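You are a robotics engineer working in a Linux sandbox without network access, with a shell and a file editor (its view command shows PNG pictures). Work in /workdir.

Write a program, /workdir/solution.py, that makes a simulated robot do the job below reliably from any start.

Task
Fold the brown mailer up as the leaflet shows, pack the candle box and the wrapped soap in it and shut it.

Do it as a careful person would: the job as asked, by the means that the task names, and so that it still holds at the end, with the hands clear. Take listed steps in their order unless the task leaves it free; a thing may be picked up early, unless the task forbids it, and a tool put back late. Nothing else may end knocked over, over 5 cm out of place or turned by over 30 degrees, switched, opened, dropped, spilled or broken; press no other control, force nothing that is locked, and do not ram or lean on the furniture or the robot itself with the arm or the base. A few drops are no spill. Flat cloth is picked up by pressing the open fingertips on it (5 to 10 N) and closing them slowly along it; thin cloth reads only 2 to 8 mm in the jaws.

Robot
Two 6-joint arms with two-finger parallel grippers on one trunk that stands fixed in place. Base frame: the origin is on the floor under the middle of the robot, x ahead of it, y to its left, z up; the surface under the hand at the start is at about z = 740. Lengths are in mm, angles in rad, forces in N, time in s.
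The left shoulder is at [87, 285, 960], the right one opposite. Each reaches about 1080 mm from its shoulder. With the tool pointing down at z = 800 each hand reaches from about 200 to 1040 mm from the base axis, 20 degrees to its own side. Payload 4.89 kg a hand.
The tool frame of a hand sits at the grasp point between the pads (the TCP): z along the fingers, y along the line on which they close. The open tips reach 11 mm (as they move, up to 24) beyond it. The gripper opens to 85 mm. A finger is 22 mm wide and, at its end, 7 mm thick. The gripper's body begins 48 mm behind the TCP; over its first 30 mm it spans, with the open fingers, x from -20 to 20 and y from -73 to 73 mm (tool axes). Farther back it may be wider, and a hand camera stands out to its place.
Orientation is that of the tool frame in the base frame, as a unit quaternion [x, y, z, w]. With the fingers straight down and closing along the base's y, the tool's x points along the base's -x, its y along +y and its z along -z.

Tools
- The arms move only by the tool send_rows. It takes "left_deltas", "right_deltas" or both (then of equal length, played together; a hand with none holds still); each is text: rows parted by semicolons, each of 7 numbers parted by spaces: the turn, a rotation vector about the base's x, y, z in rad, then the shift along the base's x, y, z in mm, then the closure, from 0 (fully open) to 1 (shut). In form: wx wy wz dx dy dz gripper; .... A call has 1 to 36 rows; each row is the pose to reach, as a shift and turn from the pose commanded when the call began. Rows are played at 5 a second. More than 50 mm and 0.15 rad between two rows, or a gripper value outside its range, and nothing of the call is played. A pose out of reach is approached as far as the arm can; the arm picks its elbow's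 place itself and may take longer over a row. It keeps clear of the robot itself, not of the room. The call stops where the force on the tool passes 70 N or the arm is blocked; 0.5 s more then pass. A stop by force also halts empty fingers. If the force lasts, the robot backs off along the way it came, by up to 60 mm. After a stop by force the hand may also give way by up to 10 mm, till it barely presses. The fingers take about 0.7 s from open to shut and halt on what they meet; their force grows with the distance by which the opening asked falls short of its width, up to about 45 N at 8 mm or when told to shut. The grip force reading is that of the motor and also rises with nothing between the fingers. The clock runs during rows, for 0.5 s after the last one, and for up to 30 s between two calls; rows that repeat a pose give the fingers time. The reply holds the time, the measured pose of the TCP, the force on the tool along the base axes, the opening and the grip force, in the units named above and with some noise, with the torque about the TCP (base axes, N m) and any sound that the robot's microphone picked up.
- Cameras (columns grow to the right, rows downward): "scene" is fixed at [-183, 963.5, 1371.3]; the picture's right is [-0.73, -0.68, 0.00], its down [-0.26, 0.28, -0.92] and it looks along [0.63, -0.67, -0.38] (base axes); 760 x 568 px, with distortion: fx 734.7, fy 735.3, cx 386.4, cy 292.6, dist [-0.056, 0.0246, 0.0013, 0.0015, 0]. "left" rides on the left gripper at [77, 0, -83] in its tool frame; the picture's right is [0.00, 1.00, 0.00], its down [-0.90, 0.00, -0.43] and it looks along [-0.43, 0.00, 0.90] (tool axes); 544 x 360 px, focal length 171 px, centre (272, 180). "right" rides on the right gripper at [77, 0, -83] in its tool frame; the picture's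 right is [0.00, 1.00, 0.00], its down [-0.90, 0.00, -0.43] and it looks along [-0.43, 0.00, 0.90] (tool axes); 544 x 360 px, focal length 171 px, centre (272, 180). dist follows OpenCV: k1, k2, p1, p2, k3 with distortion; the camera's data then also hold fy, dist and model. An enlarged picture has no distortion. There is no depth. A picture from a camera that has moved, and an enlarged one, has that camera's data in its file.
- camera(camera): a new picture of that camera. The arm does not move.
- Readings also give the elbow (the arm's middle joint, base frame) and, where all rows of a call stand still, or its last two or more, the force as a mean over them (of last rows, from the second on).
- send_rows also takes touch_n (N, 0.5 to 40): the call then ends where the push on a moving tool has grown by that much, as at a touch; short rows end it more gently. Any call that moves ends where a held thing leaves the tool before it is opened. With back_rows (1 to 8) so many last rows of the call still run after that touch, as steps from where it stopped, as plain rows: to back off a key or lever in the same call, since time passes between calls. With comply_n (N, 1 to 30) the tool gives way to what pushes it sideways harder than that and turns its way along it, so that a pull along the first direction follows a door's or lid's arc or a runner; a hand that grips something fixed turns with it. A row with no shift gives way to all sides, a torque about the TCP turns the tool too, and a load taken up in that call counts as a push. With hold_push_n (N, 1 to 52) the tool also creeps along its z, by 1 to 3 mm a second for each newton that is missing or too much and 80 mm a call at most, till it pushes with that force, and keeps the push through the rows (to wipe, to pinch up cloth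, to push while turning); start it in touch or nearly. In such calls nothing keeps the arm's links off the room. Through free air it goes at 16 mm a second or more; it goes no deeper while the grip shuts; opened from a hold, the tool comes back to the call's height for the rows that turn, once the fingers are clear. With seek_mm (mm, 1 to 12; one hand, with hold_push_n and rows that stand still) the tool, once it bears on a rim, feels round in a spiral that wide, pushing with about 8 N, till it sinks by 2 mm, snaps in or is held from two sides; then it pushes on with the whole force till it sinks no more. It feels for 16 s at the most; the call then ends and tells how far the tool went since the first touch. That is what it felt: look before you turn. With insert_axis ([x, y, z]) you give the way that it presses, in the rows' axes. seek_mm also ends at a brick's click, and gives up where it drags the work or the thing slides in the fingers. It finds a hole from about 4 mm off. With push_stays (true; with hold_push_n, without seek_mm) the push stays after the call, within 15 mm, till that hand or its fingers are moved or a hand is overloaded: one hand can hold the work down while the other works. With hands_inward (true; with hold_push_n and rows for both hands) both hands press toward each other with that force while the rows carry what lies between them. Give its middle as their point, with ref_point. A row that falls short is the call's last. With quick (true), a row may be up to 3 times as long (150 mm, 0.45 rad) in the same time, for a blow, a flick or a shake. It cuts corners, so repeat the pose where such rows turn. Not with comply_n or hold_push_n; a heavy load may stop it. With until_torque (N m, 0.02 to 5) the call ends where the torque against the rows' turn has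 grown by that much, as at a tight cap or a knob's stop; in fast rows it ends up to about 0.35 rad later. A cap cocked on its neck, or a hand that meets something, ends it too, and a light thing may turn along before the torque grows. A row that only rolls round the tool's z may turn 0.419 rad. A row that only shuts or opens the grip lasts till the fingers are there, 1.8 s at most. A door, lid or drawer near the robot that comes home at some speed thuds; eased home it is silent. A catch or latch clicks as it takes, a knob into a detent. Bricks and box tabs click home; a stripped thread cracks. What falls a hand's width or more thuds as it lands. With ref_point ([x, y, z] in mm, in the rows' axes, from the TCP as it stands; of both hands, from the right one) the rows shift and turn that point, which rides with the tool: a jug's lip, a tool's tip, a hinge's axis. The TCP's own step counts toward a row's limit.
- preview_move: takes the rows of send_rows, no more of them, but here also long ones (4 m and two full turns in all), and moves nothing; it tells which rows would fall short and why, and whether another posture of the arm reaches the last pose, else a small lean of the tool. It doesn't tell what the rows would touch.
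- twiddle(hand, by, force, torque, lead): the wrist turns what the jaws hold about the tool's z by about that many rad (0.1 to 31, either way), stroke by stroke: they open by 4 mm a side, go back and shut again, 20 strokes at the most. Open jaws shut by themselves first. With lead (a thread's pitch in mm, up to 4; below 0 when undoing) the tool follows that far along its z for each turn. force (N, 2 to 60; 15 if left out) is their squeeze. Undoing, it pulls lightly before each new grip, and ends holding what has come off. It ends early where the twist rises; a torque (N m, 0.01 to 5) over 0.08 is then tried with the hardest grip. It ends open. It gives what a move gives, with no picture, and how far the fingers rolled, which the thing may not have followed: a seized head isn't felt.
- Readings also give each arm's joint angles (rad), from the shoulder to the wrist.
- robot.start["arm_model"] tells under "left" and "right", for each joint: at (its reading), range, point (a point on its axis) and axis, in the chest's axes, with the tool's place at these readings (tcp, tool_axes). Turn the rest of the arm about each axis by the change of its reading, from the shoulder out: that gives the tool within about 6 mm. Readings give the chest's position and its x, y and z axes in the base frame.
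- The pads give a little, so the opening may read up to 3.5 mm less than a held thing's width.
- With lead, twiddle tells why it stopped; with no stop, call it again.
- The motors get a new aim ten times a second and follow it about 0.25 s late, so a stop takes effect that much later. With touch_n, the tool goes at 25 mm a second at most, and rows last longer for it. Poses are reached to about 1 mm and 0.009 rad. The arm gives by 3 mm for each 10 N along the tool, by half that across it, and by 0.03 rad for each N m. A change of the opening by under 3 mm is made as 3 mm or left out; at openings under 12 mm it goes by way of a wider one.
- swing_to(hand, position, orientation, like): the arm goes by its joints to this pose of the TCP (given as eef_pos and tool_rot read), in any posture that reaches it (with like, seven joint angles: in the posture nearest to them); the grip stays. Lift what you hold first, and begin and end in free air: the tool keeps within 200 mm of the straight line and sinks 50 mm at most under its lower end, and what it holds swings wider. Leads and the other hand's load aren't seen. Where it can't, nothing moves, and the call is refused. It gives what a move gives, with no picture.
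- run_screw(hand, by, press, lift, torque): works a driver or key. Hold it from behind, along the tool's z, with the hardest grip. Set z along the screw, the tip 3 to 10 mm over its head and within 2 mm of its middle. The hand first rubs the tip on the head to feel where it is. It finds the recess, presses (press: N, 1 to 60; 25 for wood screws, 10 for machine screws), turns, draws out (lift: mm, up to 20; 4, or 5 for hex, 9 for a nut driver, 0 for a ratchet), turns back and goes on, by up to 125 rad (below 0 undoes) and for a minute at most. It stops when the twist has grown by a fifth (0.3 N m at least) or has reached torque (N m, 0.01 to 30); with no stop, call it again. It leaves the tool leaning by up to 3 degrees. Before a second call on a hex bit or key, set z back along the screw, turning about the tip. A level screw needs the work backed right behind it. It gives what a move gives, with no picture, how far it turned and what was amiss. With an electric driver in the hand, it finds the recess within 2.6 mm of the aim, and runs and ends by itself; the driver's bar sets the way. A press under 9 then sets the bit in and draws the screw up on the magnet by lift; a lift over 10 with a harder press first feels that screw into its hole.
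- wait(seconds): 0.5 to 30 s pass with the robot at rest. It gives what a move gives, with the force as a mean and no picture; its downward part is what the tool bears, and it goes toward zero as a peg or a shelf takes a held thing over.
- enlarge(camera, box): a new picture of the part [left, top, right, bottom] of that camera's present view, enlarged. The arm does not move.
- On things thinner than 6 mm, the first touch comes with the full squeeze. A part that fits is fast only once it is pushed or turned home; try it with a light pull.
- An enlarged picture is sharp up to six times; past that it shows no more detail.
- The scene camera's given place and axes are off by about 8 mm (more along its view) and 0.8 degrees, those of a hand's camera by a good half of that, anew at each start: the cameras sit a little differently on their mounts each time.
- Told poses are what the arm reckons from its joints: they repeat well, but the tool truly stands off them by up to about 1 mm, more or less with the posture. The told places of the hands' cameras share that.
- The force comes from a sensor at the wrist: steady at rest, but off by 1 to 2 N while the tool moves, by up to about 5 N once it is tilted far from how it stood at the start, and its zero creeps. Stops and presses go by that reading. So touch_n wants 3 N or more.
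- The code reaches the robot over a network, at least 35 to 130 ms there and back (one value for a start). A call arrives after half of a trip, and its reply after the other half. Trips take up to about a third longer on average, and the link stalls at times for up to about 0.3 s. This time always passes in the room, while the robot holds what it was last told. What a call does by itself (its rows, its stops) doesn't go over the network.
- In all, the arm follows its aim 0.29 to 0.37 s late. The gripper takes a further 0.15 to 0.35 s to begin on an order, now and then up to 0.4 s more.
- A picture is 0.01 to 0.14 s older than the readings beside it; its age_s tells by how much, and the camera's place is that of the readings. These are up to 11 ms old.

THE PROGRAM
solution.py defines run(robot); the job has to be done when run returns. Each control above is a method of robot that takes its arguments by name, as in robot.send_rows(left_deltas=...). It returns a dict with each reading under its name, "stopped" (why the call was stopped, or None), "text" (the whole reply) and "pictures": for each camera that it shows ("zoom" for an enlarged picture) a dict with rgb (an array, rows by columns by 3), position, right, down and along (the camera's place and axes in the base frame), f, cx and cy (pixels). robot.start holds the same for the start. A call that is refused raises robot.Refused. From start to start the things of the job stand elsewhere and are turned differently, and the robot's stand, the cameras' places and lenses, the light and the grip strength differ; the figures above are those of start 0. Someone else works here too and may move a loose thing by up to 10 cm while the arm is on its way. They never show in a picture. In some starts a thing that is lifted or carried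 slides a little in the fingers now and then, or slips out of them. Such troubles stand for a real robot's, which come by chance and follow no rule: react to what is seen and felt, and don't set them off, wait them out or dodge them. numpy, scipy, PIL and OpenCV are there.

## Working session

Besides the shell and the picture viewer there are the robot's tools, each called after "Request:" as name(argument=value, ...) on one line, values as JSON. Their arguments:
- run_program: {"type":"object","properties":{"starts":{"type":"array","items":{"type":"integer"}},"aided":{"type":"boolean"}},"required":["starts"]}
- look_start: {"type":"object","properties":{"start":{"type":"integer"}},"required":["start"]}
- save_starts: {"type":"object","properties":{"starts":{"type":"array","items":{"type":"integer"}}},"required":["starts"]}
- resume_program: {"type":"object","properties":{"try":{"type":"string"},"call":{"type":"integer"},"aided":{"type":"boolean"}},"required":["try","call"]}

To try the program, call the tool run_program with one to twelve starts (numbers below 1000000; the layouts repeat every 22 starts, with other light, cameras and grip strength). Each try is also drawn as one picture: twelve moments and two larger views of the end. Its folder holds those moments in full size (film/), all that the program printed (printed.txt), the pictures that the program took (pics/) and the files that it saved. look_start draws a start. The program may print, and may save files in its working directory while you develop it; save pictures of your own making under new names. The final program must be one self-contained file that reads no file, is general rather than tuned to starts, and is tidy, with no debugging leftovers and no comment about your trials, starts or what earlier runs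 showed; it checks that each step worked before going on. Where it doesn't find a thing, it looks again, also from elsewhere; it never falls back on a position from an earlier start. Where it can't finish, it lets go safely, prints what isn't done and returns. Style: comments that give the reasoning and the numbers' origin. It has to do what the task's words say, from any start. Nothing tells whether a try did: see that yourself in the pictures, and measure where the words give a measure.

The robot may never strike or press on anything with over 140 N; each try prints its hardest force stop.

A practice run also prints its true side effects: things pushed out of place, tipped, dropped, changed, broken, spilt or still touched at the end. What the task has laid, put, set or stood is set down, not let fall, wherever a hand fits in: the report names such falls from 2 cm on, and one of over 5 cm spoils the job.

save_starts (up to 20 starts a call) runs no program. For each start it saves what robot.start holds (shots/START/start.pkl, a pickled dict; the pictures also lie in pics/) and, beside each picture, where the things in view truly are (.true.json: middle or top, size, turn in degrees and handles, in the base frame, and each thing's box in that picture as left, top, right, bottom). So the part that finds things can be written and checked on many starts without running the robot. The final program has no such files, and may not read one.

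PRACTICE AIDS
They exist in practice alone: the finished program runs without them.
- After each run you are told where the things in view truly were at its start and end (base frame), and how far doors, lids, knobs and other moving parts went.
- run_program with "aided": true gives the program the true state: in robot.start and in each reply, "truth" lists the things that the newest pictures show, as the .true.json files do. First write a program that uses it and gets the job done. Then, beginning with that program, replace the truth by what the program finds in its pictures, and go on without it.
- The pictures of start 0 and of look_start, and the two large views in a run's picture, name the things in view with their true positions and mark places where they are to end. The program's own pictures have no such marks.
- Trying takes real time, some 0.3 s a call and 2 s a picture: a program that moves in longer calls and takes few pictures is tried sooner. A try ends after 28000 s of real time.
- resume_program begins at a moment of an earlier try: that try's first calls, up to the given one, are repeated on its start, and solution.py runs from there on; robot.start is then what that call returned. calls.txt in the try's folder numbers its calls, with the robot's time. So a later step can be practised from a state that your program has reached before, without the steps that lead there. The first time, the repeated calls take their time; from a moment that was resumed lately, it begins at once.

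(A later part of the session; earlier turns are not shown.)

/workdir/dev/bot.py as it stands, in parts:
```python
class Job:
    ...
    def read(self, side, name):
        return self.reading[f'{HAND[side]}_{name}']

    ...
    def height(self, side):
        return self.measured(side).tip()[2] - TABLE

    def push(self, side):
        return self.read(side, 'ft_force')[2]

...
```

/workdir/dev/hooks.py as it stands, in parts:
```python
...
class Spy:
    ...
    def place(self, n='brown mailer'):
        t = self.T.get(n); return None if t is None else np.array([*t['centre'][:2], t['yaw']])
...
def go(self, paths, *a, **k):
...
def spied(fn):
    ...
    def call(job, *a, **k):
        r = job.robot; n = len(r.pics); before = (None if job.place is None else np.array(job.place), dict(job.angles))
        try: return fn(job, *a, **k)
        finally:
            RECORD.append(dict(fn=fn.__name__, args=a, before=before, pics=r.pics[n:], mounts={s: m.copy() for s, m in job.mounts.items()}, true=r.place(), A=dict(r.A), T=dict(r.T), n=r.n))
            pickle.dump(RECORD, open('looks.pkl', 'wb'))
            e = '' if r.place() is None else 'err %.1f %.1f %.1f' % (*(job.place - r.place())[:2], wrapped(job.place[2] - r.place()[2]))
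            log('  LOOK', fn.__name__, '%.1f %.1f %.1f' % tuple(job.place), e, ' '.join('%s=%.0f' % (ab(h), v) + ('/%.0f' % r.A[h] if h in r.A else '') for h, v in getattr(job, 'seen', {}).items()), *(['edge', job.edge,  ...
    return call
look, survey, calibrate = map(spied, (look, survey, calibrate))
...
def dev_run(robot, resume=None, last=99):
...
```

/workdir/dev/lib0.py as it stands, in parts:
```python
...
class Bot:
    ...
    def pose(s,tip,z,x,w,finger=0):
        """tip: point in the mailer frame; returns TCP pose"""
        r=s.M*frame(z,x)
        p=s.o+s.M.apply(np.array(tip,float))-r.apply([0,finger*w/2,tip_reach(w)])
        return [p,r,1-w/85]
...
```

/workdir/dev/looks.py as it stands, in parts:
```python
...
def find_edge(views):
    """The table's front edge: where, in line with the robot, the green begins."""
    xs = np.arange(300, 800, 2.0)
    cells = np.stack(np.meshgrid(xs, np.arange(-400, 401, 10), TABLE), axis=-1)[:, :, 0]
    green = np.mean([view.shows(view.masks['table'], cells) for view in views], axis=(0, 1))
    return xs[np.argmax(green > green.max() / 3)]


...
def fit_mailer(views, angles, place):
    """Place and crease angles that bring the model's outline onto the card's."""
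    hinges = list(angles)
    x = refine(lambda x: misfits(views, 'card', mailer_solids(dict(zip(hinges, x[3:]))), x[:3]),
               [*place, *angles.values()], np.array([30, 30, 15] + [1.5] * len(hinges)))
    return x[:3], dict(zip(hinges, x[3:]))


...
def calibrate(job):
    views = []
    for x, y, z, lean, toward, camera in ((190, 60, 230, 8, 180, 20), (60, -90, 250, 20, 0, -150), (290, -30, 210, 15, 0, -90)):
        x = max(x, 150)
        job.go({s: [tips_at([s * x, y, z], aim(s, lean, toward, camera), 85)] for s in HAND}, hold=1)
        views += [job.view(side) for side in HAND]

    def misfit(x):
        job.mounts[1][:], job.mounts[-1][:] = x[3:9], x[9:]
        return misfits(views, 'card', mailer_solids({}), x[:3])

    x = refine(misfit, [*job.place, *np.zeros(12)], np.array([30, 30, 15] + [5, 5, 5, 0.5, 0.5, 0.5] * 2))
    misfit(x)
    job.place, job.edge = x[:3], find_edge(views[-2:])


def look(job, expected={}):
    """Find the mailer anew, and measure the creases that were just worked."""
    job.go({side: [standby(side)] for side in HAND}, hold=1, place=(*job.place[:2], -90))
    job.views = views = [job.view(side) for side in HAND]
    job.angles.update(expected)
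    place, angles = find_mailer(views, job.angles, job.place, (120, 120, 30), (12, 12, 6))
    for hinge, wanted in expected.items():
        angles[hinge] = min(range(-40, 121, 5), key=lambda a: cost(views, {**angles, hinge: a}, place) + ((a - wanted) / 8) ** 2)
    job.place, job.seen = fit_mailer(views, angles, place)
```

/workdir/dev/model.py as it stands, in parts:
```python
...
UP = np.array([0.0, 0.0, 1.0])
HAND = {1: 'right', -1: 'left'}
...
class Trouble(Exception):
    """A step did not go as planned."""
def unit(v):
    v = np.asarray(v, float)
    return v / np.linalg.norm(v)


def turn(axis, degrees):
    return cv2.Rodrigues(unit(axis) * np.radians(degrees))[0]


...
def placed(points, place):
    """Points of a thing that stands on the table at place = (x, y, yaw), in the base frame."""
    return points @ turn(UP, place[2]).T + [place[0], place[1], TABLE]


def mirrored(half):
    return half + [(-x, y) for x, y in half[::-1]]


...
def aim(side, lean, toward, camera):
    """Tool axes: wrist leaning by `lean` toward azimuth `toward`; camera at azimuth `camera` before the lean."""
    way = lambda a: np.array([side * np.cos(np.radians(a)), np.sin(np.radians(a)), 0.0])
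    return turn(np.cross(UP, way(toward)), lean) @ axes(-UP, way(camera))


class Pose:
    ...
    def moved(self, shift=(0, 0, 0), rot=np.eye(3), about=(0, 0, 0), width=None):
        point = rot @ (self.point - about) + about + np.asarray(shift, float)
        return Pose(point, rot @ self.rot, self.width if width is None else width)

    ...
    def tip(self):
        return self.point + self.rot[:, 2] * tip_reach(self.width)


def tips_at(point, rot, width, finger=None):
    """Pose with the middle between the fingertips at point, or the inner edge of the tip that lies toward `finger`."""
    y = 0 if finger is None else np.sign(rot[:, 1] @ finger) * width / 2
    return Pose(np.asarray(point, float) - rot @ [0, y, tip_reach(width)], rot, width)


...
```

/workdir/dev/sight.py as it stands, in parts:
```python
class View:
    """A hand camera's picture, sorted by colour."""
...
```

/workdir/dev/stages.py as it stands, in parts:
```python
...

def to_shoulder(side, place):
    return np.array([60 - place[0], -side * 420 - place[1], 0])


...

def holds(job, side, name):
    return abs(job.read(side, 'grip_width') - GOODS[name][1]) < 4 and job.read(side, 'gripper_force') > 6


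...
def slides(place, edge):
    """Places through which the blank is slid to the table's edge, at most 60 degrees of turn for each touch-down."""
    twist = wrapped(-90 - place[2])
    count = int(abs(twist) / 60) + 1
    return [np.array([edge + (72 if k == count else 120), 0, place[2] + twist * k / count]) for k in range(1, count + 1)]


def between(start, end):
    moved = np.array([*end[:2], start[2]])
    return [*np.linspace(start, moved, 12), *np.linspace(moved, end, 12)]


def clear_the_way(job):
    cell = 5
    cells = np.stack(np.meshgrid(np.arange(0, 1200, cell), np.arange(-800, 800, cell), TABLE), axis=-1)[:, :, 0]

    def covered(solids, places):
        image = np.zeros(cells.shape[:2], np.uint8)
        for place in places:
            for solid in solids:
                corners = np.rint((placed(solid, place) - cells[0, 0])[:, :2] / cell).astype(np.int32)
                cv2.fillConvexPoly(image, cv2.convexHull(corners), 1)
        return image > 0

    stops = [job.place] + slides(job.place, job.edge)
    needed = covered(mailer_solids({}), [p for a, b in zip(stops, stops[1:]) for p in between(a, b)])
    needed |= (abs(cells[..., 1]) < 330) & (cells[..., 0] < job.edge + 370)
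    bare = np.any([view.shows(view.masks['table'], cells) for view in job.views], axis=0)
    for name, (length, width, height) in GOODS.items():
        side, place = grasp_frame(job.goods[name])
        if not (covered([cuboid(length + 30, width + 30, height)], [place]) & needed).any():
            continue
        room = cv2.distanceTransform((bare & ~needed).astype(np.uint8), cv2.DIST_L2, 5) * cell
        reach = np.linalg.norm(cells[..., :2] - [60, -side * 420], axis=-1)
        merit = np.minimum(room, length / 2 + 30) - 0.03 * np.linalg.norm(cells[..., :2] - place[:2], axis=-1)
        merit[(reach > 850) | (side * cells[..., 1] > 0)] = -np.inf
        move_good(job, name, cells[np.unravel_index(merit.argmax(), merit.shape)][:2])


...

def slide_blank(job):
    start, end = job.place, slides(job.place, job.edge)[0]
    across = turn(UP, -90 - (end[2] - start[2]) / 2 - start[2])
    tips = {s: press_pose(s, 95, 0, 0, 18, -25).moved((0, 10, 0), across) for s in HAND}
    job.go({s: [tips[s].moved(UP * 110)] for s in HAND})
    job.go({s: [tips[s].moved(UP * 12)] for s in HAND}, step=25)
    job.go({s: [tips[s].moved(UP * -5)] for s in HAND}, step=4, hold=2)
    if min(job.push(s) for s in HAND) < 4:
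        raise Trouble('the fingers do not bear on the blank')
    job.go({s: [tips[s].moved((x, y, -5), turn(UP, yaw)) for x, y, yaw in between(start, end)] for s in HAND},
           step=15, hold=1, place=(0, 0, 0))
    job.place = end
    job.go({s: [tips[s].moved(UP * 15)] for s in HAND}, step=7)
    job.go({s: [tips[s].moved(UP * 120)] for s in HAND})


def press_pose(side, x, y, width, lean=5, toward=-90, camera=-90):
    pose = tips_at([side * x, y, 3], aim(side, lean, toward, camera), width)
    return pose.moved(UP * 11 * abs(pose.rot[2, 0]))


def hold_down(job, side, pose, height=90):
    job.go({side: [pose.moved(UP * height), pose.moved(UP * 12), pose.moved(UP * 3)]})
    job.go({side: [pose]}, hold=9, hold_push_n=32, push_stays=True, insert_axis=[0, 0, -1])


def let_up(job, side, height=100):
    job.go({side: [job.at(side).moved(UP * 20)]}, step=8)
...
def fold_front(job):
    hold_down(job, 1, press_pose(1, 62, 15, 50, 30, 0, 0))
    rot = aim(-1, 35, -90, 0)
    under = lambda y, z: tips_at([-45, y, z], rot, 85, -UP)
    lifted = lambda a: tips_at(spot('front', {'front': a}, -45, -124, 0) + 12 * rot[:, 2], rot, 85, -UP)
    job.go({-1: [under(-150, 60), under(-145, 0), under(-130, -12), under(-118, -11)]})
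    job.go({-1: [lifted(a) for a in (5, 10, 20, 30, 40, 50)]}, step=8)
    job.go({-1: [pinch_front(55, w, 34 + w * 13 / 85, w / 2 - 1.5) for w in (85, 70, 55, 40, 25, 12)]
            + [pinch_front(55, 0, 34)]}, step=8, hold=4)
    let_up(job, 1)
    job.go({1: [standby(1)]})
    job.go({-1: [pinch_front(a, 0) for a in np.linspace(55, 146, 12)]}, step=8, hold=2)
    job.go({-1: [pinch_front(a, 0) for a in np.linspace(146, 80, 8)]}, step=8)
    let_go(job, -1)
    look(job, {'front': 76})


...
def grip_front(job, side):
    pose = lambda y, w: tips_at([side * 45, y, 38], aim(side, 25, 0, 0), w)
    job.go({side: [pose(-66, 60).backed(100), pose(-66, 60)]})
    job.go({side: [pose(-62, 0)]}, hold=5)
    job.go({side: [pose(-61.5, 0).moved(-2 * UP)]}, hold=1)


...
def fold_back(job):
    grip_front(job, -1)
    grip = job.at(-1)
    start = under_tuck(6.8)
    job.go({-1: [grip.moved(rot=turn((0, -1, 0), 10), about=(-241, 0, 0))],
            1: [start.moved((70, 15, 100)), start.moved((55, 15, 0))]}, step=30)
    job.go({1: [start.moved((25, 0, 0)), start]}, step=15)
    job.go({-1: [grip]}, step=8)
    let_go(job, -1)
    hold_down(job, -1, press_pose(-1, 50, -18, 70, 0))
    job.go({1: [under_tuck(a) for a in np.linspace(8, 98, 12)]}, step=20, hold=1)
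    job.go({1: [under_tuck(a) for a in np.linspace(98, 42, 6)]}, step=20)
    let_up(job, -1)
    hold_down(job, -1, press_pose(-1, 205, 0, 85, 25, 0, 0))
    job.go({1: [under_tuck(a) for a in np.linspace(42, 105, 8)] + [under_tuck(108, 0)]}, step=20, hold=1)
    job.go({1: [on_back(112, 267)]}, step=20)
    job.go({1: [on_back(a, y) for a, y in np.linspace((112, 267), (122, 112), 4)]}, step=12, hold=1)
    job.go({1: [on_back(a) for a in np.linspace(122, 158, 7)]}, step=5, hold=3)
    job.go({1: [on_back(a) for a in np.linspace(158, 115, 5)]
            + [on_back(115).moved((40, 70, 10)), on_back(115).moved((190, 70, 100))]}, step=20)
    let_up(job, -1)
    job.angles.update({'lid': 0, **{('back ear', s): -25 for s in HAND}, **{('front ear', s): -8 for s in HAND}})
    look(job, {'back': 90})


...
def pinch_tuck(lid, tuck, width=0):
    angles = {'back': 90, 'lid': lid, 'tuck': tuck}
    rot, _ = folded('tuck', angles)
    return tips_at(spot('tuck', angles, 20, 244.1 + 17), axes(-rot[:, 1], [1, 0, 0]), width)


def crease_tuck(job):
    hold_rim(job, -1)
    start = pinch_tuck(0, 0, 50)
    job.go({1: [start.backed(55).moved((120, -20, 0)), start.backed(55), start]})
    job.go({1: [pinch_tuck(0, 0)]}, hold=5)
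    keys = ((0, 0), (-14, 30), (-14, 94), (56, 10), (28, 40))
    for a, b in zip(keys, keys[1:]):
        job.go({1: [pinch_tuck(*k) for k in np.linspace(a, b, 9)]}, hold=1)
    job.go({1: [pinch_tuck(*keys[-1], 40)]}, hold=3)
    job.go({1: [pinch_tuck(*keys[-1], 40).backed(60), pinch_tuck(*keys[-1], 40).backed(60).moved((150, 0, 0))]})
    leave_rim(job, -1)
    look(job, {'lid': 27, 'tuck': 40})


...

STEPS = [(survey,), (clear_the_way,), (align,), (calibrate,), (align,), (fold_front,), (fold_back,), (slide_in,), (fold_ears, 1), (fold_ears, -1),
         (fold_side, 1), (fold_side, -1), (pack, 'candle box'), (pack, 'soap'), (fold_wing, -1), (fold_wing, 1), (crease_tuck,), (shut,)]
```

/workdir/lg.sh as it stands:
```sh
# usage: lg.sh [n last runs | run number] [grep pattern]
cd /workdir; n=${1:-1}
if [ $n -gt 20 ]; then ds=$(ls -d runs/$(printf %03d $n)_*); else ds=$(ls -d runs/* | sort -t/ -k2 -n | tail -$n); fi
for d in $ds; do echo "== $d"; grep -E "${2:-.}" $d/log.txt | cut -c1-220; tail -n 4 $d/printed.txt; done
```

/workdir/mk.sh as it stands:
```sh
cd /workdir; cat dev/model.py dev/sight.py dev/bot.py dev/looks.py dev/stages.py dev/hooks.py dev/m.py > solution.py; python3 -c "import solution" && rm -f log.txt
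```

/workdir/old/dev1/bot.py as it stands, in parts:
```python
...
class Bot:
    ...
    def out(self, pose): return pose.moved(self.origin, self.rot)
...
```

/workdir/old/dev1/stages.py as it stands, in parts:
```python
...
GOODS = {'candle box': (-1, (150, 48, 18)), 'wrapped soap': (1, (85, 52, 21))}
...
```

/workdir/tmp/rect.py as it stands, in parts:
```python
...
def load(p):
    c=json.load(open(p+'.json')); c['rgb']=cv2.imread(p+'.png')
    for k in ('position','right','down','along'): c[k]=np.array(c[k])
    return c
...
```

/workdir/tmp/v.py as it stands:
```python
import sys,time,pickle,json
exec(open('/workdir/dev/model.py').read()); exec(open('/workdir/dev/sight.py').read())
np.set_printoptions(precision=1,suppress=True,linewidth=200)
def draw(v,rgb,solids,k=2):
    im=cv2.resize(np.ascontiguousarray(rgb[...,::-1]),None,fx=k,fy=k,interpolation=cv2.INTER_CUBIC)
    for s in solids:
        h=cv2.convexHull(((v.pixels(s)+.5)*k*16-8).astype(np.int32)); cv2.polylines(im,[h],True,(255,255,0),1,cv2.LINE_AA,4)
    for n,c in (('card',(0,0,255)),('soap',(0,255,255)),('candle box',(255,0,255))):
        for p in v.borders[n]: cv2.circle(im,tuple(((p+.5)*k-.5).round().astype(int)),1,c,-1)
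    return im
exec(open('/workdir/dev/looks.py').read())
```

Request:
run_program(starts=[20,8], aided=true)

```text
start 20: the program ran to its end; ended at 306 s after 145 calls; force stops 0; side effects: none; picture: runs/047_start20/film.png
truly, at the start (base frame, mm): brown mailer middle [638.0, 19.0, 741.0], turned 30.0 degrees; candle box middle [597.0, 497.0, 749.0], turned -63.0 degrees; brown mailer inside top [636.0, 22.0, 743.0], turned 30.0 degrees; wrapped soap middle [580.0, -265.0, 750.0], turned -45.0 degrees; brown mailer tuck flap middle [502.0, 254.0, 741.0], turned to -0.0 degrees (shut 90.0, open 0.0); brown mailer lid middle [546.0, 178.0, 741.0], turned to -0.0 degrees (shut 90.0, open 0.0); brown mailer left front ear middle [570.0, -127.0, 741.0], turned to -0.0 degrees (shut 90.0, open 0.0); brown mailer left outer wall middle [517.0, -51.0, 741.0], turned to -0.0 degrees (shut 90.0, open 0.0); brown mailer left wall top middle [487.0, -69.0, 741.0], turned to 0.0 degrees (shut 90.0, open 0.0); brown mailer left lid wing middle [441.0, 119.0, 741.0], turned to 0.0 degrees (shut 90.0, open 0.0); brown mailer left inner wall middle [457.0, -86.0, 741.0], turned to 0.0 degrees (shut 90.0, open 0.0); brown mailer right lid wing middle [650.0, 239.0, 741.0], turned to 0.0 degrees (shut 90.0, open 0.0); brown mailer back wall middle [592.0, 99.0, 741.0], turned to -0.0 degrees (shut 90.0, open 0.0); brown mailer front wall middle [685.0, -62.0, 741.0], turned to 0.0 degrees (shut 90.0, open 0.0); brown mailer left back ear middle [478.0, 32.0, 741.0], turned to 0.0 degrees (shut 90.0, open 0.0); brown mailer right back ear middle [707.0, 164.0, 741.0], turned to 0.0 degrees (shut 90.0, open 0.0)
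truly, at the end (base frame, mm): brown mailer middle [626.0, 4.0, 741.0], turned -90.0 degrees; candle box middle [597.0, 497.0, 749.0], turned -63.0 degrees; brown mailer inside top [630.0, 4.0, 743.0], turned -90.0 degrees; wrapped soap middle [573.0, -397.0, 750.0], turned -46.0 degrees; brown mailer left inner wall middle [625.0, 213.0, 742.0], turned to 0.3 degrees (shut 90.0, open 0.0); brown mailer right inner wall middle [627.0, -205.0, 742.0], turned to 0.0 degrees (shut 90.0, open 0.0); brown mailer left lid wing middle [731.0, 125.0, 857.0], turned to 1.3 degrees (shut 90.0, open 0.0); brown mailer right lid wing middle [732.0, -116.0, 857.0], turned to 0.6 degrees (shut 90.0, open 0.0); brown mailer left wall top middle [625.0, 179.0, 742.0], turned to -0.3 degrees (shut 90.0, open 0.0); brown mailer left front ear middle [555.0, 136.0, 770.0], turned to -3.5 degrees (shut 90.0, open 0.0); brown mailer right wall top middle [627.0, -171.0, 742.0], turned to 0.0 degrees (shut 90.0, open 0.0); brown mailer right front ear middle [556.0, -129.0, 770.0], turned to -3.5 degrees (shut 90.0, open 0.0); brown mailer left outer wall middle [625.0, 144.0, 742.0], turned to 0.1 degrees (shut 90.0, open 0.0); brown mailer left back ear middle [700.0, 137.0, 769.0], turned to -5.9 degrees (shut 90.0, open 0.0); brown mailer right outer wall middle [627.0, -136.0, 742.0], turned to 0.0 degrees (shut 90.0, open 0.0); brown mailer right back ear middle [702.0, -128.0, 769.0], turned to -5.9 degrees (shut 90.0, open 0.0)
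truly, parts that move: brown mailer tuck flap turns from 90 (shut) to 0 (open) degrees: -0 at the start, -0 to 1.3 on the way, 1.3 at the end; brown mailer lid turns from 90 (shut) to 0 (open) degrees: -0 at the start, -0.5 to 9.9 on the way, -0.5 at the end; brown mailer left front ear turns from 90 (shut) to 0 (open) degrees: -0 at the start, -12.7 to 0.1 on the way, -3.5 at the end; brown mailer left outer wall turns from 90 (shut) to 0 (open) degrees: -0 at the start, -0 to 2.7 on the way, 0.1 at the end; brown mailer left wall top turns from 90 (shut) to 0 (open) degrees: 0 at the start, -0.3 to 1 on the way, -0.3 at the end; brown mailer left lid wing turns from 90 (shut) to 0 (open) degrees: 0 at the start, 0 to 1.3 on the way, 1.3 at the end; brown mailer left inner wall turns from 90 (shut) to 0 (open) degrees: 0 at the start, 0 to 0.7 on the way, 0.3 at the end; brown mailer right lid wing turns from 90 (shut) to 0 (open) degrees: 0 at the start, 0 to 0.6 on the way, 0.6 at the end

start 8: the program ran to its end; ended at 35 s after 23 calls; force stops 0; side effects: none; picture: runs/047_start8/film.png
truly, at the start (base frame, mm): brown mailer middle [751.0, 10.0, 741.0], turned -128.0 degrees; candle box middle [1009.0, 254.0, 749.0], turned -123.0 degrees; brown mailer inside top [754.0, 7.0, 743.0], turned -128.0 degrees; wrapped soap middle [844.0, -429.0, 750.0], turned 54.0 degrees; brown mailer right back ear middle [741.0, -151.0, 741.0], turned to 0.0 degrees (shut 90.0, open 0.0); brown mailer right lid wing middle [821.0, -200.0, 741.0], turned to 0.0 degrees (shut 90.0, open 0.0); brown mailer right inner wall middle [621.0, -154.0, 741.0], turned to 0.0 degrees (shut 90.0, open 0.0); brown mailer right wall top middle [642.0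, -127.0, 741.0], turned to 0.0 degrees (shut 90.0, open 0.0); brown mailer right outer wall middle [664.0, -100.0, 741.0], turned to 0.0 degrees (shut 90.0, open 0.0); brown mailer back wall middle [824.0, -48.0, 741.0], turned to -0.0 degrees (shut 90.0, open 0.0); brown mailer lid middle [896.0, -105.0, 741.0], turned to -0.0 degrees (shut 90.0, open 0.0); brown mailer right front ear middle [597.0, -37.0, 741.0], turned to -0.0 degrees (shut 90.0, open 0.0); brown mailer front wall middle [678.0, 68.0, 741.0], turned to 0.0 degrees (shut 90.0, open 0.0); brown mailer left front ear middle [762.0, 171.0, 741.0], turned to -0.0 degrees (shut 90.0, open 0.0); brown mailer tuck flap middle [964.0, -160.0, 741.0], turned to -0.0 degrees (shut 90.0, open 0.0); brown mailer left outer wall middle [838.0, 119.0, 741.0], turned to 0.0 degrees (shut 90.0, open 0.0)
truly, at the end (base frame, mm): brown mailer middle [751.0, 10.0, 741.0], turned -128.0 degrees; candle box middle [1009.0, 254.0, 749.0], turned -123.0 degrees; brown mailer inside top [754.0, 7.0, 743.0], turned -128.0 degrees; wrapped soap middle [844.0, -429.0, 750.0], turned 54.0 degrees; brown mailer left inner wall middle [881.0, 174.0, 741.0], turned to 0.0 degrees (shut 90.0, open 0.0); brown mailer left wall top middle [860.0, 147.0, 741.0], turned to 0.0 degrees (shut 90.0, open 0.0); brown mailer left outer wall middle [838.0, 119.0, 741.0], turned to 0.0 degrees (shut 90.0, open 0.0); brown mailer left back ear middle [905.0, 56.0, 741.0], turned to 0.0 degrees (shut 90.0, open 0.0); brown mailer left front ear middle [762.0, 171.0, 741.0], turned to -0.0 degrees (shut 90.0, open 0.0); brown mailer left lid wing middle [971.0, -11.0, 741.0], turned to 0.0 degrees (shut 90.0, open 0.0); brown mailer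 right back ear middle [741.0, -151.0, 741.0], turned to 0.0 degrees (shut 90.0, open 0.0); brown mailer right inner wall middle [621.0, -154.0, 741.0], turned to 0.0 degrees (shut 90.0, open 0.0); brown mailer right wall top middle [642.0, -127.0, 741.0], turned to 0.0 degrees (shut 90.0, open 0.0); brown mailer right outer wall middle [664.0, -100.0, 741.0], turned to 0.0 degrees (shut 90.0, open 0.0); brown mailer right lid wing middle [821.0, -200.0, 741.0], turned to 0.0 degrees (shut 90.0, open 0.0); mailer leaflet middle [1252.0, 21.0, 873.0], turned -88.0 degrees
truly, parts that move: brown mailer right back ear turns from 90 (shut) to 0 (open) degrees: 0 at the start, 0 to 0 on the way, 0 at the end; brown mailer right lid wing turns from 90 (shut) to 0 (open) degrees: 0 at the start, 0 to 0 on the way, 0 at the end; brown mailer right inner wall turns from 90 (shut) to 0 (open) degrees: 0 at the start, 0 to 0 on the way, 0 at the end; brown mailer right wall top turns from 90 (shut) to 0 (open) degrees: 0 at the start, 0 to 0 on the way, 0 at the end; brown mailer right outer wall turns from 90 (shut) to 0 (open) degrees: 0 at the start, 0 to 0 on the way, 0 at the end; brown mailer back wall turns from 90 (shut) to 0 (open) degrees: -0 at the start, -0 to -0 on the way, -0 at the end; brown mailer lid turns from 90 (shut) to 0 (open) degrees: -0 at the start, -0 to -0 on the way, -0 at the end; brown mailer right front ear turns from 90 (shut) to 0 (open) degrees: -0 at the start, -0 to -0 on the way, -0 at the end
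```

```bash
cd /workdir; sh lg.sh 2
```

```text
== runs/047_start20
STEP 0 survey from call 0 t=0
  survey:2 #1 r[190 0 290] F[1 -1 1] w85 g0 | l[-190 -0 290] F[0 1 -1] w85 g0  
  LOOK survey 636.5 23.2 30.0 err -1.5 4.2 0.0  edge 454.0 0.0 0.0 0.0 0.0 0.0 0.0; 0.0 0.0 0.0 0.0 0.0 0.0;
STEP 1 clear_the_way from call 3 t=2
  take:4 #4 r[-0 -0 130] F[-1 0 0] w85 g0 (-1) d[-1 -4 -0] 
      * soap [580.0, -265.0, 750.0] -> [511.0, -241.0, 750.0] -46.0 tilt 0
  take:17 #6 r[-0 -0 32] F[-1 0 1] w80 g0 (-1) d[-1 -4 -0] 
  take:18 #7 r[-0 0 10] F[-1 0 0] w80 g0 (-1) d[-1 -4 -0] 
  take:19 #8 r[-0 0 10] F[-1 0 0] w50 g0 (-1) d[-1 -4 -0] 
  take:22 #9 r[-0 1 20] F[-1 -1 0] w80 g0 (-1) d[-1 -4 -0] 
  take:4 #10 r[-0 0 129] F[-1 -0 0] w83 g0 (-1) d[-1 -4 -0] 
  take:4 #12 r[-0 -0 129] F[-1 -1 0] w83 g0 (-1) d[-1 -4 -0] 
  take:17 #14 r[-0 -0 32] F[-0 -0 1] w80 g0 (-1) d[-1 -4 -0] 
  take:18 #15 r[0 -0 10] F[-1 0 -0] w80 g0 (-1) d[-1 -4 -0] 
  take:19 #16 r[-0 -0 10] F[-2 0 -0] w52 g17 (-1) d[-1 -4 -0] 
      * soap [509.0, -243.0, 751.0] -> [509.0, -243.0, 777.0] -46.0 tilt 0
  move_good:3 #17 r[-0 -0 35] F[-1 -0 -1] w52 g17 (-1) d[-1 -4 -0] 
      * soap [509.0, -243.0, 777.0] -> [573.0, -398.0, 761.0] -46.0 tilt 0
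  move_good:4 #18 r[0 -0 20] F[-0 1 -0] w52 g17 (-1) d[-1 -4 -0] 
  set_down:1 #19 r[0 0 11] F[-1 0 -1] w52 g17 (-1) d[-1 -4 -0] 
  set_down:3 #20 r[0 0 12] F[-1 0 -0] w58 g0 (-1) d[-1 -4 -0] 
  set_down:4 #21 r[-0 -0 112] F[-1 -1 0] w58 g0 (-1) d[-1 -4 -0] 
STEP 2 align from call 21 t=36
  slide_blank:4 #22 r[-16 -83 115] F[-0 1 2] w0 g36 | l[17 104 115] F[-1 0 0] w0 g36 d[-1 -4 -0] 
  slide_blank:5 #23 r[-17 -83 16] F[-1 1 2] w0 g36 | l[16 104 16] F[-1 -0 -0] w0 g35 d[-1 -4 -0] 
  slide_blank:6 #24 r[-16 -83 4] F[-2 1 10] w0 g36 | l[17 104 4] F[-2 2 10] w0 g35 d[-1 -4 -0] 
  slide_blank:9 #25 r[-131 -43 4] F[3 -1 10] w0 g36 | l[12 81 4] F[-6 4 10] w0 g36 d[-55 -2 -18] 
  slide_blank:12 #26 r[-17 -83 19] F[-0 1 0] w0 g35 | l[16 104 19] F[-0 -1 -1] w0 g35 d[17 -3 22] 
  slide_blank:13 #27 r[-17 -84 124] F[-1 2 1] w0 g35 | l[16 104 125] F[-1 -1 -0] w0 g36 d[17 -3 22] 
  look:2 #28 r[290 -30 210] F[-1 -0 2] w85 g0 | l[-290 -30 210] F[1 -0 -1] w85 g0 d[17 -3 22] 
  LOOK look 589.2 -1.1 11.7 err -0.8 4.9 -0.3 
  slide_blank:4 #31 r[22 -82 114] F[-1 1 1] w0 g36 | l[-23 103 114] F[-0 -1 0] w0 g34 d[-0 -5 0] 
  slide_blank:5 #32 r[23 -82 16] F[-0 1 1] w0 g37 | l[-22 103 17] F[-0 -1 1] w0 g35 d[-0 -5 0] 
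  slide_blank:6 #33 r[23 -82 4] F[-3 1 11] w0 g36 | l[-23 103 4] F[-3 1 11] w0 g35 d[-0 -5 0] 
  slide_blank:9 #34 r[-62 -67 4] F[3 -3 10] w0 g36 | l[49 87 4] F[-5 4 10] w0 g35 d[-11 -1 -16] 
  slide_blank:12 #35 r[23 -82 20] F[-2 1 -1] w0 g36 | l[-23 102 19] F[-0 -1 -0] w0 g35 d[6 0 35] 
  slide_blank:13 #36 r[23 -82 124] F[-2 0 0] w0 g36 | l[-23 102 124] F[0 -1 -0] w0 g35 d[6 0 35] 
  look:2 #37 r[290 -30 210] F[-1 -0 2] w85 g0 | l[-290 -30 210] F[1 -0 -0] w85 g0 d[6 0 35] 
  LOOK look 576.7 -0.4 -4.2 err -2.3 3.6 -0.2 
  slide_blank:4 #40 r[41 -76 114] F[-0 1 0] w0 g36 | l[-42 96 114] F[-1 -1 0] w0 g36 d[3 -3 0] 
  slide_blank:5 #41 r[41 -75 17] F[-1 1 1] w0 g36 | l[-41 96 16] F[-1 -1 0] w0 g36 d[3 -3 0] 
  slide_blank:6 #42 r[41 -76 4] F[-3 1 11] w0 g36 | l[-41 96 4] F[-3 -0 12] w0 g36 d[3 -3 0] 
  slide_blank:9 #43 r[-22 -84 4] F[5 0 10] w0 g36 | l[31 98 4] F[-7 1 12] w0 g36 d[3 -4 -16] 
  slide_blank:12 #44 r[41 -76 20] F[-2 0 0] w0 g36 | l[-41 96 19] F[0 -1 -0] w0 g36 d[7 0 27] 
  slide_blank:13 #45 r[41 -76 125] F[-1 0 1] w0 g36 | l[-41 95 124] F[1 -1 -1] w0 g36 d[7 0 27] 
  look:2 #46 r[290 -31 210] F[-2 -0 1] w85 g0 | l[-290 -30 210] F[1 -0 -0] w85 g0 d[7 0 27] 
  LOOK look 576.8 -0.7 -20.0 err -2.2 4.3 0.0 
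  slide_blank:4 #49 r[58 -66 115] F[-1 1 2] w0 g37 | l[-58 86 114] F[-1 -1 0] w0 g35 d[4 -3 -0] 
  slide_blank:5 #50 r[58 -65 17] F[-1 0 1] w0 g36 | l[-58 86 17] F[-1 -1 1] w0 g35 d[4 -3 -0] 
  slide_blank:6 #51 r[57 -66 4] F[-3 0 11] w0 g36 | l[-58 86 4] F[-2 -1 11] w0 g35 d[4 -3 -0] 
  slide_blank:9 #52 r[9 -87 4] F[4 0 9] w0 g36 | l[-3 103 4] F[-7 -2 11] w0 g35 d[5 -4 -18] 
  slide_blank:12 #53 r[58 -65 19] F[-2 -0 0] w0 g36 | l[-58 85 19] F[1 -1 -0] w0 g34 d[8 1 17] 
  slide_blank:13 #54 r[58 -66 124] F[-1 0 -0] w0 g36 | l[-58 86 125] F[1 -1 -0] w0 g35 d[8 1 17] 
  look:2 #55 r[290 -30 210] F[-1 -0 2] w85 g0 | l[-290 -31 209] F[1 -1 -0] w85 g0 d[8 1 17] 
  LOOK look 578.7 -3.4 -38.1 err -1.3 2.6 -0.1 
  slide_blank:4 #58 r[86 -32 115] F[-1 -1 1] w0 g32 | l[-86 51 115] F[-1 -1 0] w0 g33 d[3 -1 0] 
  slide_blank:5 #59 r[85 -32 17] F[-1 -0 1] w0 g33 | l[-86 52 17] F[-0 -1 0] w0 g33 d[3 -1 0] 
  slide_blank:6 #60 r[85 -32 4] F[-2 -2 12] w0 g32 | l[-85 52 4] F[-3 -2 10] w0 g33 d[3 -1 0] 
  slide_blank:9 #61 r[-14 -116 4] F[3 0 10] w0 g32 | l[-57 70 4] F[-7 -1 13] w0 g33 d[-32 -33 -38] 
  slide_blank:12 #62 r[85 -32 20] F[-2 -1 0] w0 g32 | l[-85 51 19] F[1 -0 -0] w0 g33 d[9 7 14] 
  slide_blank:13 #63 r[86 -32 125] F[-2 -1 0] w0 g32 | l[-86 52 125] F[1 -1 -0] w0 g34 d[9 7 14] 
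  look:2 #64 r[290 -31 210] F[-1 0 2] w85 g0 | l[-290 -30 210] F[2 -0 -0] w85 g0 d[9 7 14] 
  LOOK look 531.9 -7.1 -76.7 err -1.1 1.9 -0.7 
  slide_blank:4 #67 r[95 -1 114] F[-1 -0 1] w0 g37 | l[-95 21 114] F[0 -1 -0] w0 g24 d[2 1 1] 
  slide_blank:5 #68 r[94 -2 16] F[-2 -1 1] w0 g36 | l[-95 21 16] F[-0 -1 0] w0 g23 d[2 1 1] 
  slide_blank:6 #69 r[95 -1 4] F[-1 -3 12] w0 g36 | l[-95 21 4] F[-1 -3 12] w0 g23 d[2 1 1] 
  slide_blank:9 #70 r[85 -25 4] F[0 3 10] w0 g36 | l[-96 36 4] F[-3 -7 13] w0 g23 d[-5 -3 -8] 
  slide_blank:12 #71 r[95 -1 19] F[-2 -0 -0] w0 g36 | l[-94 21 19] F[1 -1 -0] w0 g24 d[4 2 5] 
  slide_blank:13 #72 r[95 -1 124] F[-2 -1 0] w0 g36 | l[-95 20 124] F[0 -1 -1] w0 g23 d[4 2 5] 
  look:2 #73 r[290 -30 210] F[-1 -0 1] w85 g0 | l[-290 -30 210] F[1 -0 -0] w85 g0 d[4 2 5] 
  LOOK look 526.9 -1.4 -85.2 err -1.1 2.6 -0.2 
STEP 3 calibrate from call 75 t=139
  calibrate:4 #76 r[190 59 230] F[-1 -1 -0] w85 g0 | l[-190 60 230] F[0 0 -0] w85 g0 d[3 1 0] 
  calibrate:4 #79 r[151 -91 250] F[-1 -0 1] w85 g0 | l[-150 -90 250] F[1 -1 -1] w85 g0 d[3 1 0] 
  calibrate:4 #82 r[290 -30 210] F[-1 -1 1] w85 g0 | l[-290 -30 210] F[1 -1 -0] w85 g0 d[3 1 0] 
  LOOK calibrate 529.0 -4.0 -84.7 err 1.0 -0.0 0.3  edge 456.0 -0.1 2.8 2.7 -0.3 -0.5 -0.4; -3.7 2.4 5.7 0.2 0.3 -0.1;
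STEP 4 align from call 84 t=152
  slide_blank:4 #85 r[95 5 114] F[-2 -0 1] w0 g32 | l[-95 14 114] F[1 -0 0] w0 g35 d[-0 -1 -0] 
  slide_blank:5 #86 r[95 5 16] F[-1 -1 2] w0 g32 | l[-95 15 16] F[1 -1 1] w0 g35 d[-0 -1 -0] 
  slide_blank:6 #87 r[94 5 4] F[-2 -1 11] w0 g32 | l[-95 15 4] F[0 -2 12] w0 g36 d[-0 -1 -0] 
  slide_blank:9 #88 r[91 -2 4] F[-1 4 11] w0 g32 | l[-97 20 4] F[1 -8 14] w0 g35 d[-4 0 -3] 
  slide_blank:12 #89 r[95 5 19] F[-2 -0 0] w0 g32 | l[-95 15 20] F[1 -1 -0] w0 g35 d[-2 1 2] 
  slide_blank:13 #90 r[95 5 124] F[-2 -1 1] w0 g32 | l[-95 14 125] F[1 -1 -0] w0 g36 d[-2 1 2] 
  look:2 #91 r[290 -30 210] F[-1 -1 1] w85 g0 | l[-290 -30 210] F[1 -1 -0] w85 g0 d[-2 1 2] 
  LOOK look 529.6 0.5 -88.2 err 0.6 -1.5 -0.2 
STEP 5 fold_front from call 93 t=169
  hold_down:1 #94 r[62 15 12] F[-2 -1 2] w51 g0 (-1) d[-2 -1 0] 
  hold_down:2 #95 r[62 16 8] F[-2 -4 33] w52 g7 (-0) d[-2 -1 0] 
  fold_front:5 #96 l[-45 -84 14] F[1 -1 1] w85 g0 (33) d[-2 -1 0] 
  fold_front:6 #97 l[-46 -63 62] F[0 -4 -1] w85 g0 (33) d[-2 -1 -1] F=48
  fold_front:7 #98 l[-46 -83 34] F[-2 -4 9] w3 g40 (32) d[-1 1 -1] F=54
  let_up:1 #100 r[62 16 27] F[0 -1 2] w51 g0 (2) d[-1 3 -1] 
  let_up:2 #101 r[62 16 127] F[-1 -0 2] w51 g0 (2) d[-1 3 -1] 
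  fold_front:10 #102 r[290 -30 210] F[-1 -1 1] w85 g0 (2) d[-1 3 -1] 
  fold_front:11 #103 l[-45 -32 25] F[2 4 15] w4 g41 (1) d[-2 -3 0] F=144 Lfe=-13 Rfe=-13
  fold_front:12 #104 l[-44 -67 41] F[-0 -4 17] w3 g39 (1) d[-2 0 0] F=81 Lfe=-4 Rfe=-4
  let_go:2 #105 l[-44 -68 43] F[0 0 0] w40 g0 (1) d[-2 0 0] F=76
  let_go:3 #106 l[-46 -83 117] F[0 -0 0] w40 g0 (1) d[-2 0 0] 
  look:2 #107 r[290 -30 210] F[-0 -0 1] w85 g0 | l[-290 -30 210] F[1 -0 -0] w85 g0 d[-2 0 0] 
  LOOK look 531.2 1.2 -87.6 err 1.2 -0.8 0.4 F=75/76
STEP 6 fold_back from call 109 t=211
  grip_front:2 #110 l[-45 -66 38] F[1 -1 0] w60 g0 (1) d[-1 -1 -0] 
  grip_front:3 #111 l[-44 -62 39] F[2 -0 3] w3 g40 (1) d[-2 -0 -0] F=90
  grip_front:4 #112 l[-45 -62 39] F[2 -1 7] w3 g41 (1) d[-2 -0 -0] 
  fold_back:4 #113 l[-54 -61 69] F[2 -1 -1] w3 g40 | r[96 283 40] F[-1 0 4] w85 g0 d[-5 -0 -0] F=87 Lo=3
  fold_back:6 #114 r[42 268 40] F[-1 -0 3] w85 g0 (-0) d[-5 -0 -0] 
  fold_back:7 #115 l[-45 -61 39] F[2 -1 7] w3 g41 (3) d[-2 1 1] F=92 B=2
  let_go:2 #116 l[-45 -61 41] F[1 -0 0] w40 g0 (3) d[-2 1 1] F=76
  let_go:3 #117 l[-84 -62 115] F[1 -1 -1] w40 g0 (3) d[-3 -0 1] 
  hold_down:1 #118 l[-50 -18 7] F[1 0 0] w70 g0 (4) d[-3 -0 1] 
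  hold_down:2 #119 l[-49 -18 2] F[-1 -6 32] w74 g15 (3) d[-3 -0 1] L=3 B=4
  fold_back:10 #120 r[32 46 240] F[-1 1 3] w85 g0 (31) d[-4 2 2] B=92 L=10
  fold_back:11 #121 r[32 232 153] F[-0 -1 4] w85 g0 (31) d[-4 2 2] B=41
  let_up:1 #123 l[-49 -18 21] F[0 0 -1] w70 g0 (4) d[-4 2 2] 
  let_up:2 #124 l[-49 -18 121] F[0 0 0] w70 g0 (4) d[-4 2 2] 
  hold_down:1 #125 l[-205 0 10] F[1 -1 0] w84 g0 (4) d[-5 1 2] 
  hold_down:2 #126 l[-204 1 7] F[5 -4 33] w86 g6 (4) d[-5 1 2] 
  fold_back:14 #127 r[58 11 202] F[-1 0 4] w0 g33 (33) d[-5 1 2] L=7 B=104
  fold_back:15 #128 r[60 -3 197] F[-1 0 4] w0 g33 (33) d[-5 1 2] B=108
  fold_back:16 #129 r[30 44 51] F[1 1 6] w0 g34 (33) d[-5 1 2] B=121
  fold_back:17 #130 r[31 23 37] F[0 10 22] w0 g34 (33) d[-5 -1 2] B=145 Lbe=-17 Rbe=-17
  fold_back:18 #131 r[220 120 151] F[-0 0 3] w0 g33 (33) d[-5 -0 2] Lbe=-6 Rbe=-6 B=77
  let_up:1 #132 l[-205 -1 15] F[1 -1 -0] w84 g0 (3) d[-5 -1 2] 
  let_up:2 #133 l[-205 1 126] F[1 -1 -0] w84 g0 (3) d[-5 -1 2] 
  look:2 #134 r[290 -30 209] F[-2 -0 2] w85 g0 | l[-290 -30 210] F[1 -0 -0] w84 g0 d[-5 -1 2] 
  LOOK look 531.4 5.0 -86.0 err 1.4 -1.0 0.0 F=75/76 L=-1/1 Rbe=-25/-6 Lbe=-24/-6 Rfe=-4/-4 Lfe=-8/-4 B=79/77
STEP 7 slide_in from call 136 t=285
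  grip_front:2 #137 l[-45 -66 39] F[1 -0 0] w60 g0 (0) d[-1 -1 -0] 
  grip_front:3 #138 l[-45 -62 38] F[1 -1 -0] w3 g40 (1) d[-3 -0 -0] F=90 B=74
  grip_front:4 #139 l[-45 -62 38] F[-0 -2 6] w3 g40 (0) d[-3 -0 -0] 
  slide_in:4 #140 l[-45 -62 38] F[1 -4 7] w3 g40 (1) d[-3 0 0] B=69
  let_go:2 #141 l[-47 -61 39] F[1 -0 -0] w40 g0 (0) d[-4 0 0] F=76
  let_go:3 #142 l[-83 -61 119] F[1 -0 -0] w40 g0 (0) d[-4 0 0] 
  look:2 #143 r[290 -29 210] F[-2 -1 1] w85 g0 | l[-290 -30 210] F[1 -1 -0] w85 g0 d[-4 0 0] 
  LOOK look 627.0 2.8 -89.5 err 1.0 -1.2 0.5 F=75/76 L=-2/-0 Rbe=-24/-6 Lbe=-23/-6 Rfe=-3/-4 Lfe=-2/-4 B=84/69
== runs/047_start8
STEP 0 survey from call 0 t=0
  survey:2 #1 r[190 -0 290] F[-0 -0 0] w85 g0 | l[-189 -0 289] F[0 1 -1] w85 g0  
  LOOK survey 752.7 9.8 -128.8 err 1.7 -0.2 -0.8  edge 608.0 0.0 0.0 0.0 0.0 0.0 0.0; 0.0 0.0 0.0 0.0 0.0 0.0;
STEP 1 clear_the_way from call 3 t=2
  take:4 #4 l[-0 0 127] F[0 0 0] w85 g0 (0) d[1 -1 1] 
  take:17 #6 l[0 -0 29] F[0 0 0] w80 g0 (0) d[1 -1 1] 
      >> stopped in row 5 (left hand): the force on the tool changed by as much as was asked; the commanded pose now lies on the row's line, as far along as the tool got
  take:18 #7 l[0 -0 12] F[-0 -0 1] w80 g1 (0) d[1 -1 1] 
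  take:22 #8 l[-1 1 17] F[0 -0 0] w80 g0 (0) d[1 -1 1] 
  take:4 #9 l[-0 -0 127] F[0 0 -0] w85 g0 (0) d[1 -1 1] 
  take:17 #11 l[-0 0 29] F[1 0 1] w80 g0 (-0) d[1 -1 1] 
      >> stopped in row 5 (left hand): the force on the tool changed by as much as was asked; the commanded pose now lies on the row's line, as far along as the tool got
  take:18 #12 l[-0 -0 12] F[0 0 2] w80 g0 (-0) d[1 -1 1] 
  take:22 #13 l[-0 -0 17] F[0 0 -0] w80 g0 (-0) d[1 -1 1] 
  take:4 #14 l[-0 -0 126] F[0 0 0] w85 g0 (-0) d[1 -1 1] 
  take:17 #16 l[-0 -0 29] F[1 -0 0] w80 g0 (0) d[1 -1 1] 
      >> stopped in row 5 (left hand): the force on the tool changed by as much as was asked; the commanded pose now lies on the row's line, as far along as the tool got
  take:18 #17 l[-0 -0 12] F[0 -0 2] w80 g0 (0) d[1 -1 1] 
  take:22 #18 l[0 0 17] F[0 -0 -0] w80 g0 (0) d[1 -1 1] 
  take:4 #19 l[0 0 127] F[1 0 0] w85 g0 (0) d[1 -1 1] 
  take:17 #21 l[0 0 29] F[-0 0 1] w80 g0 (0) d[1 -1 1] 
      >> stopped in row 5 (left hand): the force on the tool changed by as much as was asked; the commanded pose now lies on the row's line, as far along as the tool got
  take:18 #22 l[0 0 12] F[0 -0 1] w80 g0 (-0) d[1 -1 1] 
  take:22 #23 l[0 0 17] F[0 0 0] w80 g0 (0) d[1 -1 1] 
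TROUBLE no grip on the candle box
```

```bash
cd /workdir
python3 - <<'E'
s=open('dev/stages.py').read()
def sub(a,b,new):
    global s
    i=s.index(a); j=s.index(b,i); s=s[:i]+new+s[j:]
sub('def to_shoulder','def holds','''def shoulder(side):
    return np.array([60.0, -side * 420])


def grasp(name, side, place, width):
    home = turn(UP, -place[2])[:2, :2] @ (shoulder(side) - place[:2])
    way = unit(home) * [16, 1]
    lean = way * max(np.linalg.norm(home) - 905, 0) / 4.5 / (way @ unit(home))
    lean = np.clip(lean, (-28, -9), (28, 9))
    rot = cv2.Rodrigues(np.radians([-lean[1], lean[0], 0]))[0] @ aim(side, 0, 0, 0)
    return tips_at([0, 0, max(GOODS[name][2] - 11, 3 + abs(rot[2, :2]) @ [11, 47])], rot, width)


''')
sub('def between','def clear_the_way','')
s=s.replace('for p in between(a, b)]','for p in np.linspace(a, b, 15)]').replace("cells[..., :2] - [60, -side * 420]","cells[..., :2] - shoulder(side)")
sub('def slide_blank','def press_pose','''PRESS_SPOTS = np.array([(x, y, 0) for x, y in mirrored([(135, -88), (140, 0), (208, 0), (135, 88), (120, 185), (50, 268)])])


def slide_blank(job):
    start, end = job.place, slides(job.place, job.edge)[0]
    way = np.linspace(start, end, 12)
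    tracks = np.array([placed(PRESS_SPOTS, place)[:, :2] for place in way])
    fit = {s: ((tracks[..., 0] > job.edge + 20) & (np.linalg.norm(tracks - shoulder(s), axis=-1) < 930)).all(axis=0)
           for s in HAND}
    apart = (tracks[:, :, None, 1] - tracks[:, None, :, 1]).min(axis=0) * np.outer(fit[-1], fit[1])
    if apart.max() < 130:
        raise Trouble('the hands cannot both get on the blank')
    spots = dict(zip((-1, 1), PRESS_SPOTS[list(np.unravel_index(apart.argmax(), apart.shape))]))
    across = turn(UP, -90 - (start[2] + end[2]) / 2)
    tips = {s: press_pose(s, 0, 0, 0, 18, -25).moved(spots[s], across) for s in HAND}
    job.go({s: [tips[s].moved(UP * 110)] for s in HAND})
    job.go({s: [tips[s].moved(UP * 30)] for s in HAND}, step=30)
    job.go({s: [tips[s].moved(UP * -5)] for s in HAND}, step=6, hold=2)
    job.go({s: [tips[s].moved((x, y, -5), turn(UP, yaw)) for x, y, yaw in way] for s in HAND},
           step=15, hold=1, place=(0, 0, 0))
    job.place = end
    job.go({s: [tips[s].moved(UP * 15), tips[s].moved(UP * 60)] for s in HAND}, step=10)


''')
s=s.replace("""    job.go({side: [pose]}, hold=9, hold_push_n=32, push_stays=True, insert_axis=[0, 0, -1])


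def let_up""","""    bear_down(job, side, pose)


def bear_down(job, side, pose):
    job.go({side: [pose]}, hold=9, hold_push_n=32, push_stays=True, insert_axis=[0, 0, -1])
    if job.push(side) < 20 or abs(job.height(side) - pose.tip()[2]) > 8:
        raise Trouble('the holding hand has missed the card')


def check_pinch(job, side):
    if not 1.2 < job.read(side, 'grip_width') < 7:
        raise Trouble('the fingers have missed the card')


def let_up""")
s=s.replace("""    job.go({side: [pose]}, hold=9, hold_push_n=32, push_stays=True, insert_axis=[0, 0, -1])


def leave_rim""","""    bear_down(job, side, pose)


def leave_rim""")
s=s.replace("step=8, hold=4)\n    let_up(job, 1)","step=8, hold=4)\n    check_pinch(job, -1)\n    let_up(job, 1)")
s=s.replace("    job.go({side: [pose(-62, 0)]}, hold=5)\n","    job.go({side: [pose(-62, 0)]}, hold=5)\n    check_pinch(job, side)\n")
s=s.replace("    job.go({1: [pinch_tuck(0, 0)]}, hold=5)\n","    job.go({1: [pinch_tuck(0, 0)]}, hold=5)\n    check_pinch(job, 1)\n")
s=s.replace("""**{('back ear', s): -25 for s in HAND}, **{('front ear', s): -8 for s in HAND}})
    look(job, {'back': 90})""","""**{('back ear', s): -6 for s in HAND}, **{('front ear', s): -4 for s in HAND}})
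    look(job, {'back': 76})""")
s=s.replace("""        slide_blank(job)
        look(job)""","""        clear_the_way(job)
        slide_blank(job)
        look(job)""").replace("(survey,), (clear_the_way,), (align,)","(survey,), (align,)")
open('dev/stages.py','w').write(s)
s=open('dev/looks.py').read()
s=s.replace("[1.5] * len(hinges)","[4] * len(hinges)").replace("    job.place, job.seen = fit_mailer(views, angles, place)","    job.place, job.angles = fit_mailer(views, angles, place)")
s=s.replace("(60, -90, 250","(150, -90, 250").replace("        x = max(x, 150)\n","")
open('dev/looks.py','w').write(s)
s=open('dev/hooks.py').read()
s=s.replace("getattr(job, 'seen', {})","job.angles")
open('dev/hooks.py','w').write(s)
E
cat > dev/m.py <<'E'


def run(robot):
    dev_run(robot)
E
sh mk.sh
cat > tmp/c.py <<'E'
exec(open('/workdir/tmp/v.py').read()); exec(open('/workdir/dev/stages.py').read())
for s in range(22):
    st=pickle.load(open(f'shots/{s}/start.pkl','rb')); T={}
    for c in ('scene','left','right'):
        for t in json.load(open(f'shots/{s}/pics/000_{c}.true.json'))['things']: T[t['name']]=t
    edge=round((find_edge([View(st['pictures'][h],np.zeros(6)) for h in ('left','right')]))/50)*50+5
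    p=np.array([*T['brown mailer']['centre'][:2],T['brown mailer']['yaw']]); out=[]
    for end in slides(p,edge):
        way = np.linspace(p, end, 12)
        tracks = np.array([placed(PRESS_SPOTS, place)[:, :2] for place in way])
        fit = {s: ((tracks[..., 0] > edge + 20) & (np.linalg.norm(tracks - shoulder(s), axis=-1) < 930)).all(axis=0) for s in HAND}
        apart = (tracks[:, :, None, 1] - tracks[:, None, :, 1]).min(axis=0) * np.outer(fit[-1], fit[1])
        out.append((int(apart.max()),PRESS_SPOTS[list(np.unravel_index(apart.argmax(), apart.shape))][:,:2].tolist())); p=end
    print(s,edge,out)
E
python3 tmp/c.py
```

```text
0 555 [(373, [[-208, 0], [208, 0]])]
1 505 [(359, [[-120, 185], [135, -88]]), (338, [[-135, 88], [208, 0]])]
2 455 [(409, [[-208, 0], [208, 0]])]
3 555 [(397, [[-208, 0], [208, 0]])]
4 505 [(76, [[50, 268], [135, 88]]), (362, [[-50, 268], [135, -88]]), (328, [[-120, 185], [208, 0]])]
5 555 [(328, [[-120, 185], [208, 0]])]
6 555 [(410, [[-208, 0], [208, 0]])]
7 455 [(345, [[-50, 268], [135, -88]]), (328, [[-120, 185], [208, 0]])]
8 605 [(328, [[-208, 0], [120, 185]])]
9 555 [(110, [[135, 88], [50, 268]]), (327, [[-208, 0], [120, 185]])]
10 505 [(395, [[-208, 0], [208, 0]])]
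11 505 [(388, [[-208, 0], [208, 0]])]
12 555 [(415, [[-208, 0], [208, 0]])]
13 505 [(390, [[-208, 0], [208, 0]])]
14 555 [(360, [[-208, 0], [208, 0]])]
15 505 [(359, [[-120, 185], [135, -88]]), (338, [[-135, 88], [208, 0]])]
16 605 [(0, [[135, -88], [135, -88]]), (366, [[-50, 268], [135, -88]]), (328, [[-120, 185], [208, 0]])]
17 555 [(363, [[-208, 0], [208, 0]])]
18 555 [(278, [[50, 268], [135, -88]]), (328, [[-120, 185], [208, 0]])]
19 605 [(377, [[-208, 0], [208, 0]])]
20 455 [(265, [[50, 268], [135, -88]]), (370, [[-50, 268], [135, -88]]), (328, [[-120, 185], [208, 0]])]
21 505 [(401, [[-208, 0], [208, 0]])]
```

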